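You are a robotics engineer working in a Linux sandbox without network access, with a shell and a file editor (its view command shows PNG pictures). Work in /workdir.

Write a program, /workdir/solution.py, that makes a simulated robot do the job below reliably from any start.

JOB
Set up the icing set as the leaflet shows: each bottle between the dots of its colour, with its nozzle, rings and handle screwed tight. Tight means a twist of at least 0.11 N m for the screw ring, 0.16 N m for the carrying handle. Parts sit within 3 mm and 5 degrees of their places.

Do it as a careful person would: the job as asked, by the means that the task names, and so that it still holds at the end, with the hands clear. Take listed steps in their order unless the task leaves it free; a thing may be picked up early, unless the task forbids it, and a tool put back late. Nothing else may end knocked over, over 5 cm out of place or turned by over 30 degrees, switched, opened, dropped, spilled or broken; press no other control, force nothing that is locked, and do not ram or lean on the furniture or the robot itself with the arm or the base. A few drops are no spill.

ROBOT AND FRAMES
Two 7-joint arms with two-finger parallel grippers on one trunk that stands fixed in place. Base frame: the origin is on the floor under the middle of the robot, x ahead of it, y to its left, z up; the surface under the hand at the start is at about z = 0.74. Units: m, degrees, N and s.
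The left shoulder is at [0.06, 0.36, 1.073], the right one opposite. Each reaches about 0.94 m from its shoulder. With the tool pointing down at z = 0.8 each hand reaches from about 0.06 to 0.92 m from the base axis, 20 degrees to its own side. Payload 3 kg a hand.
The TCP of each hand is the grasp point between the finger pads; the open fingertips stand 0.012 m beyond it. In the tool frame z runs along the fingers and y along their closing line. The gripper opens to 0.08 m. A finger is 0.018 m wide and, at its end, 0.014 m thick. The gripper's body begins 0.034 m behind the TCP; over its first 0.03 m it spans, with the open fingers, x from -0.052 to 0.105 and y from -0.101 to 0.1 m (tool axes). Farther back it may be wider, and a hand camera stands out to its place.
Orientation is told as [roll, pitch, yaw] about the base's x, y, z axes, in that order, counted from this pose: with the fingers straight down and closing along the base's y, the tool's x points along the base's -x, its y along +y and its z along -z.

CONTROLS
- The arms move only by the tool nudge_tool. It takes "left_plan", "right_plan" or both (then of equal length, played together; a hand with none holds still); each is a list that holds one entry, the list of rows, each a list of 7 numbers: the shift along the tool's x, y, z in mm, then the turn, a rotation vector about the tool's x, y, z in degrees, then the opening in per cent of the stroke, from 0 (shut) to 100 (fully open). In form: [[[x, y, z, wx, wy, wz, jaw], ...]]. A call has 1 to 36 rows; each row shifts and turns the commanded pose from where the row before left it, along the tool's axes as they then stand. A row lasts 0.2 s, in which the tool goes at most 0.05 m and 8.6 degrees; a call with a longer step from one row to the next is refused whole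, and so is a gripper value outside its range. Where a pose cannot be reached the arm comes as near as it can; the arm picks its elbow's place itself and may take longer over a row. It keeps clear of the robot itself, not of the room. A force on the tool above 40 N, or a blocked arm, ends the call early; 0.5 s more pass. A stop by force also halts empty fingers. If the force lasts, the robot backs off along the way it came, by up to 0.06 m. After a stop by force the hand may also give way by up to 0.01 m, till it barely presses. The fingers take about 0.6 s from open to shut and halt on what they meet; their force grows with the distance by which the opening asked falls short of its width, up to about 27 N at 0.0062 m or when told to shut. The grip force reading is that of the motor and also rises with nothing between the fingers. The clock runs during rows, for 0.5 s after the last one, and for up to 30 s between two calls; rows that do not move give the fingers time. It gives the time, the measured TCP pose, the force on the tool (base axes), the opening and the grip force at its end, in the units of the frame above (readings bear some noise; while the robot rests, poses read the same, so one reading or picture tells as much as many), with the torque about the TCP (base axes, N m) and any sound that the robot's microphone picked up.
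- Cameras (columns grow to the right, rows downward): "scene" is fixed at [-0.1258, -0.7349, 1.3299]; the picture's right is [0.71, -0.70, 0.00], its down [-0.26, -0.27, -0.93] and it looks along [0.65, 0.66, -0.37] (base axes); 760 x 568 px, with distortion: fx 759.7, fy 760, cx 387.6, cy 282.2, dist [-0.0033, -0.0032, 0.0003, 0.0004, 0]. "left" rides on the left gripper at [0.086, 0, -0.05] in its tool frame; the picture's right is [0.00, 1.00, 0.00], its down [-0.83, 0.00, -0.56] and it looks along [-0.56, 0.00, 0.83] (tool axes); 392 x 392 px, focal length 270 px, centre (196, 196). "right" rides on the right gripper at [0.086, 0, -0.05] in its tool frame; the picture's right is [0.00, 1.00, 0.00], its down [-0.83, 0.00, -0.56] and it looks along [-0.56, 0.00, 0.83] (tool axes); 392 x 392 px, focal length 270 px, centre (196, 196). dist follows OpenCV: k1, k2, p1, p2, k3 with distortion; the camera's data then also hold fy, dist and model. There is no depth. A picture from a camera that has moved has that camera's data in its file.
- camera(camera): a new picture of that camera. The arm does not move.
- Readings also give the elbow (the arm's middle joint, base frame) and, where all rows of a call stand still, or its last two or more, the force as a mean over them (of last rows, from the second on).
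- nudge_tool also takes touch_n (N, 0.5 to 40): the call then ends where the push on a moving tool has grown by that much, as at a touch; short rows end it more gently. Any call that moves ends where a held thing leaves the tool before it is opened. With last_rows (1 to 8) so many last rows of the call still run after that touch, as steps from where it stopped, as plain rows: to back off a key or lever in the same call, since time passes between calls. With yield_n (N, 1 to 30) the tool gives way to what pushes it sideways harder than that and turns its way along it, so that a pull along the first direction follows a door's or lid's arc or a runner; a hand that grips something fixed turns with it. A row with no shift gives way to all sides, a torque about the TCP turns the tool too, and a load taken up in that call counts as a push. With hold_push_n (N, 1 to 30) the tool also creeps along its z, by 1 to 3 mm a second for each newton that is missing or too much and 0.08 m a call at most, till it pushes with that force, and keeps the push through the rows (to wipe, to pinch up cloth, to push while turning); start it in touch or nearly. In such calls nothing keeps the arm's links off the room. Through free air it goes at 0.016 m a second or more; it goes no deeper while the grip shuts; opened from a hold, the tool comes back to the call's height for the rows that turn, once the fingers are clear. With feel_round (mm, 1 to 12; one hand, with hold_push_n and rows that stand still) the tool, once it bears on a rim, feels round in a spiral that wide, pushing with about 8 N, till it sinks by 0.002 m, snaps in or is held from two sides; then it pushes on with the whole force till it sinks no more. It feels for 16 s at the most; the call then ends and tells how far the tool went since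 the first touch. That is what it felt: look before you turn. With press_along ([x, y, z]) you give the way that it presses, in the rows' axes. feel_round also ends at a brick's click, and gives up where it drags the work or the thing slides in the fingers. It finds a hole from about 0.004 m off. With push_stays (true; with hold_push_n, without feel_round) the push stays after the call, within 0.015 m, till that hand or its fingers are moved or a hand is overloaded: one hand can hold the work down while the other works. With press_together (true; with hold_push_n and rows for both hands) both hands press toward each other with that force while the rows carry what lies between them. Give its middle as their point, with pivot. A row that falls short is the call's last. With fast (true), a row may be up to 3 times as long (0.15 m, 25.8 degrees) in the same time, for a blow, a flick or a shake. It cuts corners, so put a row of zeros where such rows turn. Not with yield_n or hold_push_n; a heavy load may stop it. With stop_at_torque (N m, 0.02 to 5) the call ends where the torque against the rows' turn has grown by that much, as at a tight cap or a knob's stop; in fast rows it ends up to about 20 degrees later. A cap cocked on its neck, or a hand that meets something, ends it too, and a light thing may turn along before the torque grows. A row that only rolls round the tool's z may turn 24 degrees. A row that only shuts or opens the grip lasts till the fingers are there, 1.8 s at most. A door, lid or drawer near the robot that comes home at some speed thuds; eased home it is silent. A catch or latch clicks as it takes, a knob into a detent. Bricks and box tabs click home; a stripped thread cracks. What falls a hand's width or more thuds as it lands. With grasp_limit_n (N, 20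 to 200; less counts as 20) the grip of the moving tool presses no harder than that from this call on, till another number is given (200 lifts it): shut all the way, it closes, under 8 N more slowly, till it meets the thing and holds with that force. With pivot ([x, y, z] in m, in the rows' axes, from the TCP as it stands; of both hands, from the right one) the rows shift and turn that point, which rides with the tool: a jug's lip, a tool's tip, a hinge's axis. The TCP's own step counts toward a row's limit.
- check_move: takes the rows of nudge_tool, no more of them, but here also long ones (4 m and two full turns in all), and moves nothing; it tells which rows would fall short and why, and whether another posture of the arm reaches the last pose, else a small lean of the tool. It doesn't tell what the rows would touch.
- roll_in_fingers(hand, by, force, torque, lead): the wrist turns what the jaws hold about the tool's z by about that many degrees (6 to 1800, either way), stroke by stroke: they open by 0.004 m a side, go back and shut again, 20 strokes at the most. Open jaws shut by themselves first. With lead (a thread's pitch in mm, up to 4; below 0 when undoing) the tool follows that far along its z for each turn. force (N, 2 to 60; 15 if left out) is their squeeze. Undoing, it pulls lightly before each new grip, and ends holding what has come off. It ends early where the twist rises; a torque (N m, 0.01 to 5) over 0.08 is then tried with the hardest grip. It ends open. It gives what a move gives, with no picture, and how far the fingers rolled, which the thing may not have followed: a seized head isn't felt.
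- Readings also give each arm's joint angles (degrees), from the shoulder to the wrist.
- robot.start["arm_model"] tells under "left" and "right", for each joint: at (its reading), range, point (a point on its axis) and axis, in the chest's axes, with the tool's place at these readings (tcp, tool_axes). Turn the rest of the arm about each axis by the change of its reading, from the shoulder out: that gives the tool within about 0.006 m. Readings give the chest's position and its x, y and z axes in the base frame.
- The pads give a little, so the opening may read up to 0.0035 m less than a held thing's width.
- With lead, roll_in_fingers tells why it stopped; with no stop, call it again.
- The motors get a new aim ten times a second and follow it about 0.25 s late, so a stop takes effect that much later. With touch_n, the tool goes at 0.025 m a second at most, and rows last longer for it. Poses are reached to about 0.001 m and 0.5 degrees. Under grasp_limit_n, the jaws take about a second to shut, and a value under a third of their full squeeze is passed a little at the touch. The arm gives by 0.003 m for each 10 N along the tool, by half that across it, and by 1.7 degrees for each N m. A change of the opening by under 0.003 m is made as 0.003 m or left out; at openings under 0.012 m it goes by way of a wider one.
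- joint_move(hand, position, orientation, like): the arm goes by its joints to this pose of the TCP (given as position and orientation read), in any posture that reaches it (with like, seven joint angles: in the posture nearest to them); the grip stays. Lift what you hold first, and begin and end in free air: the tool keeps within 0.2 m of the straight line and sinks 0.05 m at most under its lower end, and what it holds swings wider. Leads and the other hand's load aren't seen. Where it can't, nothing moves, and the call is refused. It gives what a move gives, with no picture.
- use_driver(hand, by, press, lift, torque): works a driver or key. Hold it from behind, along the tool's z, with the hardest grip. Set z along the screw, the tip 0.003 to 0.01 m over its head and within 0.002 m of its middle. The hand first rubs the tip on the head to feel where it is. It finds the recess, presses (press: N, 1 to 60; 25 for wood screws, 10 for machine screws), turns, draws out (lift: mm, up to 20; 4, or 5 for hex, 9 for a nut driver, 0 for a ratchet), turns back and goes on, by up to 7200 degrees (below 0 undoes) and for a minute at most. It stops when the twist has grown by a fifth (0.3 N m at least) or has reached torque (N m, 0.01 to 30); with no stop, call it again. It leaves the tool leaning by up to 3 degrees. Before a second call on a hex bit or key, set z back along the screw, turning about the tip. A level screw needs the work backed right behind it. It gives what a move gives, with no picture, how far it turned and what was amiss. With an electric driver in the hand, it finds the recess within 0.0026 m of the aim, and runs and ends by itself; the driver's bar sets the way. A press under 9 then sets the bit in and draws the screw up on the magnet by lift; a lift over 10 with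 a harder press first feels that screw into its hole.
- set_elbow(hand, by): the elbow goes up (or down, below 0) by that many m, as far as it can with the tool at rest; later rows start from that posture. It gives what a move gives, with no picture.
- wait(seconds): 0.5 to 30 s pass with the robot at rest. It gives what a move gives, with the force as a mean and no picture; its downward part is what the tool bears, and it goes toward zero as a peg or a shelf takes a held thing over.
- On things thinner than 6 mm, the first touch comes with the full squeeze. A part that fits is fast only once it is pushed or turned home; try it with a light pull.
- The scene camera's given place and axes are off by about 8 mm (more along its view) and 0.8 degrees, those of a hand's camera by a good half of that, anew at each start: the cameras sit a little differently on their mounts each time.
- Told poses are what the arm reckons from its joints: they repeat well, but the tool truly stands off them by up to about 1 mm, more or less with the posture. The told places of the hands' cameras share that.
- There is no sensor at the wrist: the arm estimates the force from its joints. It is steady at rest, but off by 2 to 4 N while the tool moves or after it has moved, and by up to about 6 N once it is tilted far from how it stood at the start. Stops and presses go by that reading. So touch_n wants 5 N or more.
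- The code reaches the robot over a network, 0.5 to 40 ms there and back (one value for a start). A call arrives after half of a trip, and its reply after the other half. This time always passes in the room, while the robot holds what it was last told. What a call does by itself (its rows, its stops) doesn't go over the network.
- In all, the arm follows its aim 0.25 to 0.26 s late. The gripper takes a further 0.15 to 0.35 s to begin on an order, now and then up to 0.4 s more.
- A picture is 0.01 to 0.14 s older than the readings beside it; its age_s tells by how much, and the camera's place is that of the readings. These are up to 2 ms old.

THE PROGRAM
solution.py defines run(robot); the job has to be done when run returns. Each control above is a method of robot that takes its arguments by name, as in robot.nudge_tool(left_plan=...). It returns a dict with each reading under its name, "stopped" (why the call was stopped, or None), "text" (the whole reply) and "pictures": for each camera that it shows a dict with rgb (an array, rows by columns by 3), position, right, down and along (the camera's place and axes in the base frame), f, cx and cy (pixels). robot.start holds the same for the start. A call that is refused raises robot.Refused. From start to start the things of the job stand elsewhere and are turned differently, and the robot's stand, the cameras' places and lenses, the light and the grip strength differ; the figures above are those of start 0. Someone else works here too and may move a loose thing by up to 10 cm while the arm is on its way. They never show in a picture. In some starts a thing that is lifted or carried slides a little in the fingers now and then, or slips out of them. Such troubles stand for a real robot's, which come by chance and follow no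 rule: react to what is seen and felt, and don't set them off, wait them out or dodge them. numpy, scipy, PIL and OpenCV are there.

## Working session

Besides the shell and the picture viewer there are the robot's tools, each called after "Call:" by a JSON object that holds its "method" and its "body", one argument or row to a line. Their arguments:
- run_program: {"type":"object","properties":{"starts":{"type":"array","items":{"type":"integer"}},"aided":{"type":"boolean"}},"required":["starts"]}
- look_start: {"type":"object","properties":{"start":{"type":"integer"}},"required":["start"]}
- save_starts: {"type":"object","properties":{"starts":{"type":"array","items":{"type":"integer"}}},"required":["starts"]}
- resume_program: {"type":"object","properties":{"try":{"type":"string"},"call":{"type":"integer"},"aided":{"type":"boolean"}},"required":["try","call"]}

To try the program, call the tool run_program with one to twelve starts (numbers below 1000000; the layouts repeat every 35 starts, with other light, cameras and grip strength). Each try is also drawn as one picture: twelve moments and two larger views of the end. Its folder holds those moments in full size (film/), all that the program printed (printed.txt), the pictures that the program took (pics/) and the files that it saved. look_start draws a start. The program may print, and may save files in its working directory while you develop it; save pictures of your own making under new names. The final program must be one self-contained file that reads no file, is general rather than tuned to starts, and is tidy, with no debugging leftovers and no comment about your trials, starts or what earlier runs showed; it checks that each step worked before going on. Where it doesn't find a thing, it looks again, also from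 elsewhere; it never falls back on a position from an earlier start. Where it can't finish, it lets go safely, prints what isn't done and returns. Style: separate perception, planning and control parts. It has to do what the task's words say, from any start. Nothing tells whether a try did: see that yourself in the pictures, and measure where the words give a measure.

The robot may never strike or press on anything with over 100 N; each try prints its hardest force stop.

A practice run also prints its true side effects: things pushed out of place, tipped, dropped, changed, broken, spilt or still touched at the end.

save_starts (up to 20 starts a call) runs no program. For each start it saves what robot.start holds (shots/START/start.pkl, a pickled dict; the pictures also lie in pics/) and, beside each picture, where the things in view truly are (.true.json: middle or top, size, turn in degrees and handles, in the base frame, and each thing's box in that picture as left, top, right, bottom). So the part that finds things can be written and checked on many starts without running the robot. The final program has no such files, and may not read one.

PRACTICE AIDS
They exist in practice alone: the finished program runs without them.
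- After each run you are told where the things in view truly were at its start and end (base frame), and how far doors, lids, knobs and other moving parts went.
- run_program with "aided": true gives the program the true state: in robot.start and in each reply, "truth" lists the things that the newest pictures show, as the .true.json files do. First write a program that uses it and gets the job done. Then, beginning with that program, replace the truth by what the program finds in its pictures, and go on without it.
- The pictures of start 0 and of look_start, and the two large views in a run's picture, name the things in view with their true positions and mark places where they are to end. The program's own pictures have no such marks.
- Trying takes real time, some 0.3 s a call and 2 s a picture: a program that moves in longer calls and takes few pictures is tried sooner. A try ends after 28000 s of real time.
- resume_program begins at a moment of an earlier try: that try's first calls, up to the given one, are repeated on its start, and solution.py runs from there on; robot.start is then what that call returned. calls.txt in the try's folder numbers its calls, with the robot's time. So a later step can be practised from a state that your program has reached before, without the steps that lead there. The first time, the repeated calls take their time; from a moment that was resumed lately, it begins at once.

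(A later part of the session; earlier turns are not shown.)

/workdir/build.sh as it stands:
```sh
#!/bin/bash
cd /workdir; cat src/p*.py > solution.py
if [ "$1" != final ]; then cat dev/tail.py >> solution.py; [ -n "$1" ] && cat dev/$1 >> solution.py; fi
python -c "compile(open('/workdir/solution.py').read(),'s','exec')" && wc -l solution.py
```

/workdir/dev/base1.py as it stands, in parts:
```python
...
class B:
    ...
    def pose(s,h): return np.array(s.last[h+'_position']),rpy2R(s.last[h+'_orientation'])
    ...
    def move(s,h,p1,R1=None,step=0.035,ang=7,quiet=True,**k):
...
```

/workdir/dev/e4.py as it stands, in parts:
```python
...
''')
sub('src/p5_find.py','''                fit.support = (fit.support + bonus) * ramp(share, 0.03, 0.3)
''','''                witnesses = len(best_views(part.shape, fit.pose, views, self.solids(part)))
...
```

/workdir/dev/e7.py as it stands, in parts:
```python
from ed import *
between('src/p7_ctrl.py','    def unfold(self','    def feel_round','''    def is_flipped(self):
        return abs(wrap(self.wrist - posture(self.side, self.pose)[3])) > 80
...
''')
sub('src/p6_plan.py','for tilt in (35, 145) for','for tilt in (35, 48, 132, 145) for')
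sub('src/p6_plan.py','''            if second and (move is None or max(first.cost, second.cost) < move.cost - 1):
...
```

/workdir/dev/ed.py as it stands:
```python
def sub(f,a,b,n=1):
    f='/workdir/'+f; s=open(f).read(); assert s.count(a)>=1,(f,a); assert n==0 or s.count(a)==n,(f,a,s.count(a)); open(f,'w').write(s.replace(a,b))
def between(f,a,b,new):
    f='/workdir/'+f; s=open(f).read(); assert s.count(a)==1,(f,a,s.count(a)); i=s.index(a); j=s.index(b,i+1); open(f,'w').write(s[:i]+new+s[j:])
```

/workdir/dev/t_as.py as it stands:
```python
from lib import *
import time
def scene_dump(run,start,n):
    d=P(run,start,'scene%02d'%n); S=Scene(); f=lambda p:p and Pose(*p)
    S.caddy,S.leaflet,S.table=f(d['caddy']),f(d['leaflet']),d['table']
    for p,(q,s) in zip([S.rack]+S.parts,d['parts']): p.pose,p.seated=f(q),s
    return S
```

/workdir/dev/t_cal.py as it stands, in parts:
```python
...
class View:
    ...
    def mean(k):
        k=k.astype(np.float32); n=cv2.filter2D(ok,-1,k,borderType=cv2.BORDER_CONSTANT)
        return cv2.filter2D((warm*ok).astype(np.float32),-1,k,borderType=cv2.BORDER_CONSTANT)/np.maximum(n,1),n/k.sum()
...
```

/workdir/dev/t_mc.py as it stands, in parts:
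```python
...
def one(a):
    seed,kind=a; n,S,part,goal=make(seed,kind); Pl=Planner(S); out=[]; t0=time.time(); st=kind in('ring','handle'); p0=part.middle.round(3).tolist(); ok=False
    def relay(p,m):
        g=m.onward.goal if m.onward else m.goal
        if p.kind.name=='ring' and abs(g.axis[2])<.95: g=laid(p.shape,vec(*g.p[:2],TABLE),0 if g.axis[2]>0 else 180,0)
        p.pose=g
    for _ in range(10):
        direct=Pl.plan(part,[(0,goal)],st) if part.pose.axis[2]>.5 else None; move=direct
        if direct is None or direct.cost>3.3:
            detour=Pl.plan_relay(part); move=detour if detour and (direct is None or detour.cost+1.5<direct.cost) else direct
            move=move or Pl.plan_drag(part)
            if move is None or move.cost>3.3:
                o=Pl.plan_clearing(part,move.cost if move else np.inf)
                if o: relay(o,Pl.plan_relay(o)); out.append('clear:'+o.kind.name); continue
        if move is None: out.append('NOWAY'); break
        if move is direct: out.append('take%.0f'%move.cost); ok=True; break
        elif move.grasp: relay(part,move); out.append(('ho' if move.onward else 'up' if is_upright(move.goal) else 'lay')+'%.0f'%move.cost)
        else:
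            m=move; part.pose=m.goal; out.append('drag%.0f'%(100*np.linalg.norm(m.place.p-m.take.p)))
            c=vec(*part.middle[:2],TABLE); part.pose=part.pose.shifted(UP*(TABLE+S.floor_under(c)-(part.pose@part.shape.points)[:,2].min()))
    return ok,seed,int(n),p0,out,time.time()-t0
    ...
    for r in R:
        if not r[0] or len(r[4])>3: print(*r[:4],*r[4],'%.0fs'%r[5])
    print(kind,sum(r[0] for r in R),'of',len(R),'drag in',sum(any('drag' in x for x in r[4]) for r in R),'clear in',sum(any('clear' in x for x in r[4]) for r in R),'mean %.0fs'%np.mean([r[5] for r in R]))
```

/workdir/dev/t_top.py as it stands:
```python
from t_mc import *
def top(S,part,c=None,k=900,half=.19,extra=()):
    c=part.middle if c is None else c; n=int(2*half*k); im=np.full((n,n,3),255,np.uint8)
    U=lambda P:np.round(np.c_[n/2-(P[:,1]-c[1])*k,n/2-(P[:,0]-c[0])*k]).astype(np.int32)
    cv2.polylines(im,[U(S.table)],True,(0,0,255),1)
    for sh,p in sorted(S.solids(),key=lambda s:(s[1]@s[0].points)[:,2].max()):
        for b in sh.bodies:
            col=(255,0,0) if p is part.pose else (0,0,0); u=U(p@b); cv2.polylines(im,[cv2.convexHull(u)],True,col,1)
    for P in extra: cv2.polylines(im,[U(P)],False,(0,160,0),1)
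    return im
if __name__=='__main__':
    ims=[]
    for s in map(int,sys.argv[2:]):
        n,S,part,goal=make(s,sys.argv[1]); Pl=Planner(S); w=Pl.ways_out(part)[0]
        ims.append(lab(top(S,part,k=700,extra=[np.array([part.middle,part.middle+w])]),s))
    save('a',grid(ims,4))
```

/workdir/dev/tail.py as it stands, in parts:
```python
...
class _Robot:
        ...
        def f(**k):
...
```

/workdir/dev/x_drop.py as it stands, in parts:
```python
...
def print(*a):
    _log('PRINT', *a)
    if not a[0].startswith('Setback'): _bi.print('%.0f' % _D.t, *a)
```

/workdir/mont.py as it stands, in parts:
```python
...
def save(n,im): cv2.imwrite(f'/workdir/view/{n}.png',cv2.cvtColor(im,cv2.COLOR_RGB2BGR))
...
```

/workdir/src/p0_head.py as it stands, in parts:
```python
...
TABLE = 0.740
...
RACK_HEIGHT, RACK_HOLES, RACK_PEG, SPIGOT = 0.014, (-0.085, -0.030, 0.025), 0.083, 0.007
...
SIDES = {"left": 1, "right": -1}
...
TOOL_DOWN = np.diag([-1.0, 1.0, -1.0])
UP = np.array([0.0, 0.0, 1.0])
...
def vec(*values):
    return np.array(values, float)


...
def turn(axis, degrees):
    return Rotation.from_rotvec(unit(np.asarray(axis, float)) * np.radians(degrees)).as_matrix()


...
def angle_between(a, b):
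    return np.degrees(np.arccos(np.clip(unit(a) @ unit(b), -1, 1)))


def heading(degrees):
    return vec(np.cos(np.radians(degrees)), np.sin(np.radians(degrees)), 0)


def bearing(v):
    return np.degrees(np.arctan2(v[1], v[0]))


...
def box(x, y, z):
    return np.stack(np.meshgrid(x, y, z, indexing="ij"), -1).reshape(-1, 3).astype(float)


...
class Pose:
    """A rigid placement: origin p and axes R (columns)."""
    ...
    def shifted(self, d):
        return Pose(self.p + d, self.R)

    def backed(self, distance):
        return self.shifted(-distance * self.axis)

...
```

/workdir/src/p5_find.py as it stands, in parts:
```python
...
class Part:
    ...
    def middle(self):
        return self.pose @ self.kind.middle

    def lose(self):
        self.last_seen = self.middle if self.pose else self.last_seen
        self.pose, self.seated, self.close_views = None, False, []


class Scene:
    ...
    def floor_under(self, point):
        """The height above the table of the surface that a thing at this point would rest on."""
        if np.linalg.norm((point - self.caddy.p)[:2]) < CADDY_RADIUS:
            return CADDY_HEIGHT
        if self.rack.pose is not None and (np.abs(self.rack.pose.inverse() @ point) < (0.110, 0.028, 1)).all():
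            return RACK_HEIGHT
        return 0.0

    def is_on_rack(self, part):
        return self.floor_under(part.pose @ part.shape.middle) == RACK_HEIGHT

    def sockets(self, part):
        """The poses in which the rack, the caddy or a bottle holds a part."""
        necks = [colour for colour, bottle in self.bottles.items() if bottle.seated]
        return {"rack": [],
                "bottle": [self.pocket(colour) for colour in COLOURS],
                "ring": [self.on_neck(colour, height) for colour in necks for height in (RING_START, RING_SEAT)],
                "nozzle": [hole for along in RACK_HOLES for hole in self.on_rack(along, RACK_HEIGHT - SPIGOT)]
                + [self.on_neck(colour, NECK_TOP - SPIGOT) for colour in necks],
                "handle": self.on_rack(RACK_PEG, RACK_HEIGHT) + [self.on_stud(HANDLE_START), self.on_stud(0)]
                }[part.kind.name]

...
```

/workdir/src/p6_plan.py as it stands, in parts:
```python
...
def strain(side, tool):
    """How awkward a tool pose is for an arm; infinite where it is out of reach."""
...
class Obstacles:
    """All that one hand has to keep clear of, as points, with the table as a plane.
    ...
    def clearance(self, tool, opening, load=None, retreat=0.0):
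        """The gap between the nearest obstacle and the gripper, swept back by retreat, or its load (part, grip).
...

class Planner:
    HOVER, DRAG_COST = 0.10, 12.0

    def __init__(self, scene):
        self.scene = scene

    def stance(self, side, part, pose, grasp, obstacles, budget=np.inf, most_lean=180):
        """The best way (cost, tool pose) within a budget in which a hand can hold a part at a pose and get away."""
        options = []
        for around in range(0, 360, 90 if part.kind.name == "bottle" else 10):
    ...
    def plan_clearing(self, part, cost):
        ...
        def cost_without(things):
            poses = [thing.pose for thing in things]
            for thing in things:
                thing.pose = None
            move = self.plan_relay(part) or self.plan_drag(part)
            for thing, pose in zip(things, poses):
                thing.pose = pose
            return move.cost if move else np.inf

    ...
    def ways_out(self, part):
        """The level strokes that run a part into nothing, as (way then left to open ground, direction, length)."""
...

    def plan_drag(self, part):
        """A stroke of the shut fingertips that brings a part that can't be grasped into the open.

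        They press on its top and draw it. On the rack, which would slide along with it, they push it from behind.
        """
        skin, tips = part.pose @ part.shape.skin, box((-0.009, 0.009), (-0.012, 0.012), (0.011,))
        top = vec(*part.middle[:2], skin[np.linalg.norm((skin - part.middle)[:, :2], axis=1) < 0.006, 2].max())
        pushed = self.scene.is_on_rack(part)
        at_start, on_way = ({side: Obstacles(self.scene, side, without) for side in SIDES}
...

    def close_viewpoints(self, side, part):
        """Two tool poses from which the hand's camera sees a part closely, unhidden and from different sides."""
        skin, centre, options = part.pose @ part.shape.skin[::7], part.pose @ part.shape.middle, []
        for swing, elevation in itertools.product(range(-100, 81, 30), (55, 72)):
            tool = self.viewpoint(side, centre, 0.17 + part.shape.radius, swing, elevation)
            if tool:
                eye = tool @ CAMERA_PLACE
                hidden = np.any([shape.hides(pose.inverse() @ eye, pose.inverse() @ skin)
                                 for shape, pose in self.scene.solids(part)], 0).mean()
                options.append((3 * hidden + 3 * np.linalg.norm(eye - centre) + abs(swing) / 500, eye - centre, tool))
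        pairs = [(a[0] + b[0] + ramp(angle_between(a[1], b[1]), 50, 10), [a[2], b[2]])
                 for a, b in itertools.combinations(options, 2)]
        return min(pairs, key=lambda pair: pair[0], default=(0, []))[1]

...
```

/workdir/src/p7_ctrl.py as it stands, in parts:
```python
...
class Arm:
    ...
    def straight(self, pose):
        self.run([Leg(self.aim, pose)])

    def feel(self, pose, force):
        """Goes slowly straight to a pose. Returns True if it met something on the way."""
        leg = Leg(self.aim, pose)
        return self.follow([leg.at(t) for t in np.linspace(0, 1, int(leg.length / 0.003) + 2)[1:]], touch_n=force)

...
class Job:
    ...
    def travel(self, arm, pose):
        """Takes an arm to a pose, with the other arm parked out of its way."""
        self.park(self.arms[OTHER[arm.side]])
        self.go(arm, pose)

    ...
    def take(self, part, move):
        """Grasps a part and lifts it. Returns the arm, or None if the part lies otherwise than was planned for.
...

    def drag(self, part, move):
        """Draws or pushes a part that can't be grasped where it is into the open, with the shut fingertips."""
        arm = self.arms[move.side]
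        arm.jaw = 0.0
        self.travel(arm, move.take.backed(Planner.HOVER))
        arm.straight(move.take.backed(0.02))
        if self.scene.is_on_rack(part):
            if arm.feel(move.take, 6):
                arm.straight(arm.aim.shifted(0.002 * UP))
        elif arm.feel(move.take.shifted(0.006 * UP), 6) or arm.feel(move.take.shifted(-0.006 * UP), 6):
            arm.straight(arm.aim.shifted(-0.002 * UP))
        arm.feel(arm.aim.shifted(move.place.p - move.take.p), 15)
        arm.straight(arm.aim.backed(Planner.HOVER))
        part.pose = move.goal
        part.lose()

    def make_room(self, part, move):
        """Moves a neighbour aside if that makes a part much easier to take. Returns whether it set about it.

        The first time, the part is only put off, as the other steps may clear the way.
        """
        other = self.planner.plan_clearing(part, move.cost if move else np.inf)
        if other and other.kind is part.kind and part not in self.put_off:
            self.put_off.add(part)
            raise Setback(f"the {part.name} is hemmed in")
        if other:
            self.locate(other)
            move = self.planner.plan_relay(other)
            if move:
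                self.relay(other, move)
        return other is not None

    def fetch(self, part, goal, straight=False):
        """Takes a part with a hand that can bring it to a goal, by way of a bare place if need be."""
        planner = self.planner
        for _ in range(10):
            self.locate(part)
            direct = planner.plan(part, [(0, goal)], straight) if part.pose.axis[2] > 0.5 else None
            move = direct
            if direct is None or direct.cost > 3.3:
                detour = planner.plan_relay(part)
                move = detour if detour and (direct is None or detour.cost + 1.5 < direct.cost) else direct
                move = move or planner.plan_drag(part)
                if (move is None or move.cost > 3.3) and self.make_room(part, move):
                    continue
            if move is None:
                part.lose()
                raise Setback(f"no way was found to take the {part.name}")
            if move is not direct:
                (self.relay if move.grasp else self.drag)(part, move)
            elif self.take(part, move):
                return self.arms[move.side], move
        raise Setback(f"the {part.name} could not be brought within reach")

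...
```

```bash
cd /workdir && cat > dev/e8.py <<'E'
from ed import *
between('src/p6_plan.py','    def plan_drag(self','    def close_viewpoints','''    def plan_stroke(self, part):
        """A stroke of the shut fingertips that brings a part that can't be grasped into the open.

        They press on its top and draw it, or else push it from behind, as always on the rack, which would slide along.
        """
        skin, tips = part.pose @ part.shape.skin, box((-0.009, 0.009), (-0.012, 0.012), (0.011,))
        top = vec(*part.middle[:2], skin[np.linalg.norm((skin - part.middle)[:, :2], axis=1) < 0.006, 2].max())
        floor = self.scene.floor_under(part.pose @ part.shape.middle)
        with_part, without_part = ({side: Obstacles(self.scene, side, without) for side in SIDES}
                                   for without in (None, part))

        def clear(side, tool, obstacles):
            return strain(side, tool) < np.inf and obstacles[side].clearance(tool, 0, retreat=self.HOVER) > 0.003

        @cache
        def stances(pushing, *point):
            options = []
            for side, lean, toward, yaw in itertools.product(SIDES, range(0, 49, 12), *[range(0, 360, 30)] * 2):
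                R = turn(heading(toward), lean) @ turn(UP, yaw) @ TOOL_DOWN
                tool = Pose(point - R @ np.average(tips, 0, np.exp(-tips @ R[2] / 0.002)), R)
                if ((lean or not toward) and clear(side, tool, with_part if pushing else without_part)
                        and strain(side, tool.backed(self.HOVER)) < 4):
                    options.append((0.03 * lean + strain(side, tool), side, tool))
            return sorted(options, key=lambda o: o[0])[:40]

        strokes = []
        for way, direction, length in self.ways_out(part):
            run_up = ((top - skin) @ direction).max() + (0.026 if floor == RACK_HEIGHT else 0.02)
            behind = vec(*top[:2], TABLE + floor + 0.003) - run_up * direction
            strokes += [(way, False, top, direction, 0, length)] * (floor != RACK_HEIGHT)
            strokes += [(way + 0.03 + abs(aside), True, behind + aside * np.cross(UP, direction), direction, run_up, length)
                        for aside in (0, 0.006, -0.006)]
        for cost, pushing, point, direction, run_up, length in sorted(strokes, key=lambda s: s[0]):
            for _, side, tool in stances(pushing, *point):
                path = [tool.shifted(share * (run_up + length) * direction) for share in (1, 0.8, 0.6, 0.4, 0.2)]
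                if all(clear(side, pose, without_part) for pose in path):
                    return Stroke(self.STROKE_COST + 30 * cost, side, pushing, tool, path[0],
                                  part.pose.shifted(length * direction))
        return None

''')
sub('src/p6_plan.py','DRAG_COST','STROKE_COST',0)
sub('src/p6_plan.py','self.plan_drag(','self.plan_stroke(',0)
sub('src/p6_plan.py','class Planner:','''class Stroke:
    """A planned draw or push with the shut fingertips: the hand, the tool's first and last pose, and the part's goal."""

    def __init__(self, cost, side, pushing, first, last, goal):
        self.cost, self.side, self.pushing, self.first, self.last, self.goal = cost, side, pushing, first, last, goal


class Planner:''')
between('src/p7_ctrl.py','    def drag(self','    def make_room','''    def drag(self, part, stroke):
        """Draws or pushes a part that can't be grasped where it is into the open, with the shut fingertips."""
        arm, first = self.arms[stroke.side], stroke.first
        arm.jaw = 0.0
        self.travel(arm, first.backed(Planner.HOVER))
        arm.straight(first.backed(0.02))
        if stroke.pushing:
            if arm.feel(first, 6):
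                arm.straight(arm.aim.shifted(0.002 * UP))
        elif arm.feel(first.shifted(0.006 * UP), 6) or arm.feel(first.shifted(-0.006 * UP), 6):
            arm.straight(arm.aim.shifted(-0.002 * UP))
        arm.feel(arm.aim.shifted(stroke.last.p - first.p), 15)
        arm.straight(arm.aim.backed(Planner.HOVER))
        part.pose = stroke.goal
        part.lose()

''')
sub('src/p7_ctrl.py','planner.plan_drag(','planner.plan_stroke(')
sub('src/p7_ctrl.py','(self.relay if move.grasp else self.drag)(part, move)','(self.drag if isinstance(move, Stroke) else self.relay)(part, move)')
between('src/p5_find.py','    def is_on_rack','    def sockets','')
sub('dev/t_mc.py','plan_drag','plan_stroke'); sub('dev/t_mc.py','elif move.grasp:','elif isinstance(move,Move):'); sub('dev/t_mc.py',"out.append('drag%.0f'%(100*np.linalg.norm(m.place.p-m.take.p)))","out.append(('dragP' if m.pushing else 'drag')+'%.0f'%(100*np.linalg.norm(m.last.p-m.first.p)))")
E
cd dev; python3 e8.py; grep -n "is_on_rack" ../src/*; export OMP_NUM_THREADS=1 OPENBLAS_NUM_THREADS=1; cat > t_pl.py <<'E'
from t_as import *
d=lambda m:m and (m.side,round(m.cost,1),m.pushing,m.first.p.round(3).tolist(),(m.last.p-m.first.p).round(3).tolist(),int(angle_between(m.first.axis,-UP)))
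for a in sys.argv[1:]:
    run,st,dump,idx=map(int,a.split(':')); S=scene_dump(run,st,dump); part=S.parts[idx]; Pl=Planner(S); t0=time.time()
    print(a,part.middle.round(3),d(Pl.plan_stroke(part)),'%.0fs'%(time.time()-t0))
E
timeout 550 python3 t_pl.py 19:30:6:7 & timeout 550 python3 t_pl.py 19:32:21:6; wait
```

```text
19:32:21:6 [0.601 0.102 0.791] None 76s
19:30:6:7 [ 0.556 -0.025  0.749] None 106s
```

```bash
cd /workdir/dev; export OMP_NUM_THREADS=1 OPENBLAS_NUM_THREADS=1; python3 - <<'E'
from ed import *
sub('src/p6_plan.py','''                tool = Pose(point - R @ np.average(tips, 0, np.exp(-tips @ R[2] / 0.002)), R)
''','''                lowest = R @ np.average(tips, 0, np.exp(-tips @ R[2] / 0.002))
                tool = Pose(point - (vec(*(R @ tips.mean(0))[:2], lowest[2]) if pushing else lowest), R)
''')
E
cat > t_dr2.py <<'E'
from t_as import *
run,st,dump,idx=map(int,sys.argv[1].split(':')); S=scene_dump(run,st,dump); part=S.parts[idx]; Pl=Planner(S)
W=Pl.ways_out(part); D={}
for w,d,l in W: D.setdefault(int(round(bearing(d))),(round(float(w),3),float(l)))
print(D)
E
python3 t_dr2.py 19:30:6:7; timeout 550 python3 t_pl.py 19:30:6:7
```

```text
{-150: (0.014, 0.11), -60: (0.015, 0.11), -165: (0.015, 0.13), -75: (0.036, 0.1), 180: (0.036, 0.15), -45: (0.05, 0.08), -30: (0.066, 0.06), -15: (0.085, 0.05), 0: (0.094, 0.04), -90: (0.105, 0.03), -105: (0.126, 0.03), -135: (0.504, 0.03), -120: (0.505, 0.03)}
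19:30:6:7 [ 0.556 -0.025  0.749] None 106s
```

```bash
cd /workdir/dev; export OMP_NUM_THREADS=1 OPENBLAS_NUM_THREADS=1; cat > t_dr3.py <<'E'
from t_top import *
S=scene_dump(19,30,6); part=S.parts[7]; Pl=Planner(S)
skin, tips = part.pose @ part.shape.skin, box((-0.009, 0.009), (-0.012, 0.012), (0.011,))
top = vec(*part.middle[:2], skin[np.linalg.norm((skin - part.middle)[:, :2], axis=1) < 0.006, 2].max())
O=Obstacles(S,'left'); O2=Obstacles(S,'left',part); ex=[]
for a in (180,0,-15,-165):
  direction=heading(a); run_up=((top - skin) @ direction).max() + 0.02
  for aside in (0,.006,-.006,.012,-.012):
    point=vec(*top[:2], TABLE + 0.003) - run_up * direction+aside*np.cross(UP,direction); R_=[]
    if np.linalg.norm((point-S.caddy.p)[:2])<.1: continue
    for lean,toward,yaw in itertools.product(range(0,49,12),*[range(0,360,30)]*2):
        R = turn(heading(toward), lean) @ turn(UP, yaw) @ TOOL_DOWN
        lowest = R @ np.average(tips, 0, np.exp(-tips @ R[2] / 0.002))
        tool = Pose(point - vec(*(R @ tips.mean(0))[:2], lowest[2]), R)
        g=O.clearance(tool,0,retreat=.1)
        R_.append((round(g,4),round(min(O2.clearance(tool.shifted(s*direction),0,retreat=.1) for s in (.02,.04,.06)),4) if g>0 else -1,lean,toward,yaw))
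    R_.sort(key=lambda r:-min(r[:2])); print(a,aside,'r %.3f'%np.linalg.norm((point-S.caddy.p)[:2]),[tuple(map(float,r)) for r in R_[:2]])
save('a',top_(S,part) if 0 else globals()['__builtins__'] and __import__('t_top').top(S,part,k=1600,half=.15))
E
python3 t_dr3.py
```

```text
Traceback (most recent call last):
  File "/workdir/dev/t_dr3.py", line 2, in <module>
    S=scene_dump(19,30,6); part=S.parts[7]; Pl=Planner(S)
      ^^^^^^^^^^
NameError: name 'scene_dump' is not defined
```

View /workdir/view/a.png

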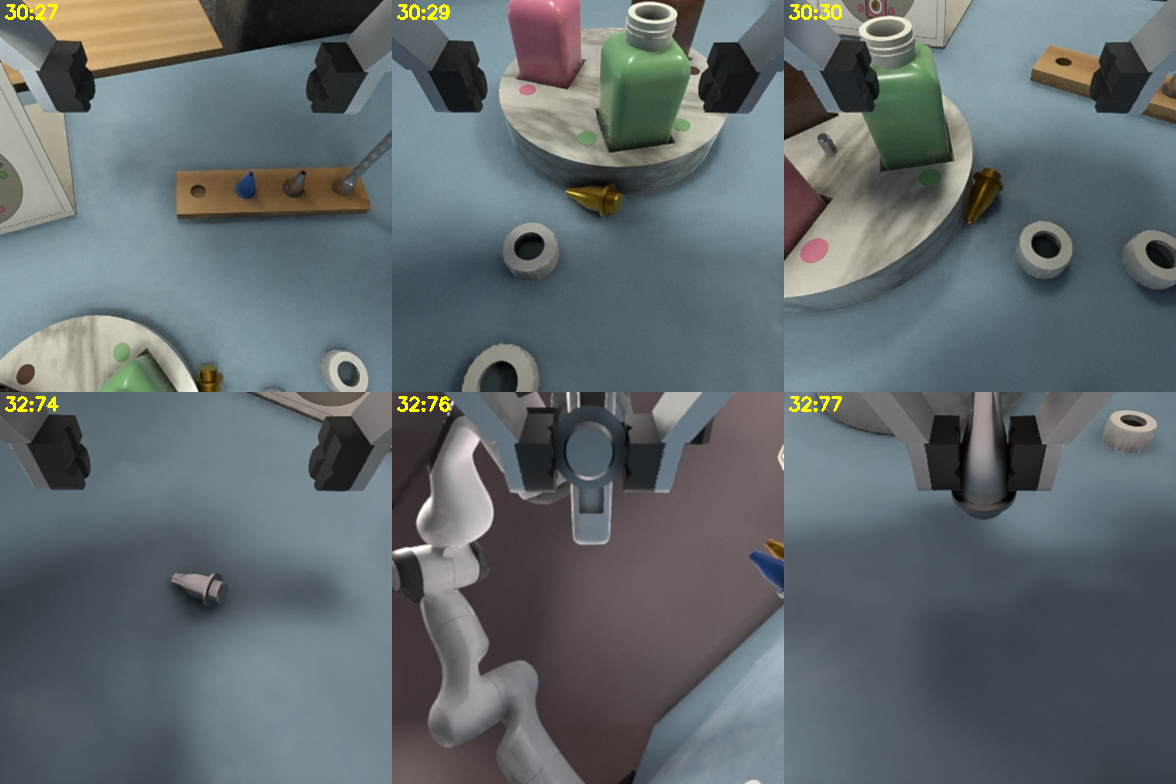

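```bash
cd /workdir/dev; export OMP_NUM_THREADS=1 OPENBLAS_NUM_THREADS=1; sed -i -e 's/^from t_top import \*/from t_as import */' -e '$d' t_dr3.py; python3 t_dr3.py
```

```text
180 0 r 0.114 [(0.0011, -0.0128, 24.0, 30.0, 120.0), (-0.0359, -1.0, 0.0, 0.0, 0.0)]
180 0.006 r 0.119 [(0.0011, -0.0098, 24.0, 30.0, 120.0), (0.0005, -0.0154, 12.0, 30.0, 120.0)]
180 -0.006 r 0.109 [(0.0011, -0.0158, 24.0, 30.0, 120.0), (-0.0359, -1.0, 0.0, 0.0, 0.0)]
180 0.012 r 0.125 [(0.0011, -0.0068, 24.0, 30.0, 120.0), (0.0056, -0.0111, 12.0, 30.0, 120.0)]
180 -0.012 r 0.103 [(-0.0359, -1.0, 0.0, 0.0, 0.0), (-0.036, -1.0, 0.0, 0.0, 30.0)]
0 0 r 0.107 [(0.0011, -0.0086, 24.0, 330.0, 60.0), (0.0022, -0.0175, 36.0, 330.0, 240.0)]
0 0.006 r 0.102 [(0.0008, -0.0132, 24.0, 330.0, 60.0), (-0.0237, -1.0, 0.0, 0.0, 0.0)]
0 -0.006 r 0.113 [(0.0011, -0.0084, 24.0, 330.0, 60.0), (0.0019, -0.0144, 36.0, 330.0, 240.0)]
0 -0.012 r 0.119 [(0.0003, -0.0041, 12.0, 330.0, 90.0), (0.0007, -0.0076, 12.0, 300.0, 90.0)]
-15 -0.006 r 0.102 [(0.0011, -0.0084, 24.0, 330.0, 60.0), (-0.0229, -1.0, 0.0, 0.0, 0.0)]
-15 -0.012 r 0.108 [(0.0046, -0.0073, 12.0, 330.0, 60.0), (0.0023, -0.0081, 36.0, 330.0, 240.0)]
-165 0 r 0.104 [(-0.0359, -1.0, 0.0, 0.0, 0.0), (-0.0356, -1.0, 0.0, 0.0, 30.0)]
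-165 0.006 r 0.110 [(0.0011, -0.0073, 24.0, 30.0, 120.0), (-0.0358, -1.0, 0.0, 0.0, 0.0)]
-165 0.012 r 0.116 [(0.0011, -0.0034, 24.0, 30.0, 120.0), (-0.0354, -1.0, 0.0, 0.0, 0.0)]
```

```bash
cd /workdir/dev; export OMP_NUM_THREADS=1 OPENBLAS_NUM_THREADS=1; sed -i 's/if not r\[0\] or len(r\[4\])>3:/if not r[0] or len(r[4])>3 or "dragP" in str(r[4]):/' t_mc.py; (python3 t_mc.py nozzle "range(60)"; python3 t_mc.py ring "range(50)") > mc.txt 2>&1; cat mc.txt
```

```text
Still running in the background as job /tmp/bash_jobs.1000/fc4b4bb3f0b3 (pid 8299).
```

```bash
cd /workdir/dev; cat mc.txt
```

```text
True 2 12 [0.648, -0.078, 0.763] clear:handle clear:nozzle ho1 take1 343s
True 4 10 [0.854, -0.052, 0.749] clear:handle drag15 lay5 ho1 take0 60s
True 8 10 [0.857, -0.041, 0.749] clear:nozzle clear:handle drag14 drag14 lay1 ho1 take0 196s
True 11 5 [0.748, -0.041, 0.749] clear:ring drag11 lay1 ho1 take0 95s
True 12 33 [0.879, -0.157, 0.749] clear:handle drag15 lay1 ho1 take0 70s
True 17 10 [0.744, -0.077, 0.749] clear:ring drag8 lay1 ho1 take0 101s
True 18 10 [0.891, -0.079, 0.749] clear:handle drag11 drag15 ho2 take0 144s
True 21 2 [0.569, -0.06, 0.749] drag9 lay1 ho1 take0 45s
True 23 23 [0.763, -0.201, 0.749] clear:handle lay1 ho1 take0 40s
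True 24 6 [0.668, -0.143, 0.749] drag5 lay1 ho1 take0 44s
True 26 16 [0.851, -0.065, 0.749] drag9 lay3 ho1 take0 33s
True 31 24 [0.814, -0.075, 0.749] clear:handle lay3 ho1 take0 72s
True 39 29 [0.654, -0.11, 0.749] drag3 lay2 ho1 take0 50s
True 42 31 [0.734, -0.091, 0.749] drag10 lay3 ho1 take0 30s
True 50 10 [0.703, 0.001, 0.749] drag12 lay1 ho1 take0 39s
True 51 1 [0.726, -0.068, 0.749] clear:handle drag13 ho2 take0 66s
True 54 2 [0.69, 0.036, 0.784] drag15 drag9 ho2 take0 39s
True 55 12 [0.735, -0.122, 0.749] clear:handle lay1 ho1 take0 43s
False 56 10 [0.827, 0.039, 0.749] NOWAY 24s
True 57 33 [0.823, -0.105, 0.763] clear:handle dragP18 ho1 take0 107s
nozzle 59 of 60 drag in 19 clear in 15 mean 39s
ring 50 of 50 drag in 5 clear in 0 mean 8s
```

```bash
cd /workdir && ./build.sh && cat > dev/res.py <<'E'
import sys,re,glob
# end states from the reply files of a run
for d in sorted(glob.glob('/workdir/runs/%03d_start*'%int(sys.argv[1]))):
    import os; print(d, [f for f in os.listdir(d) if not f.endswith('.pkl')]); break
E
python3 dev/res.py 19
```

```text
2365 solution.py
/workdir/runs/019_start28 ['log.txt', 'film', 'calls.txt', 'solution.py', 'printed.txt', 'pics', 'film.png']
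```

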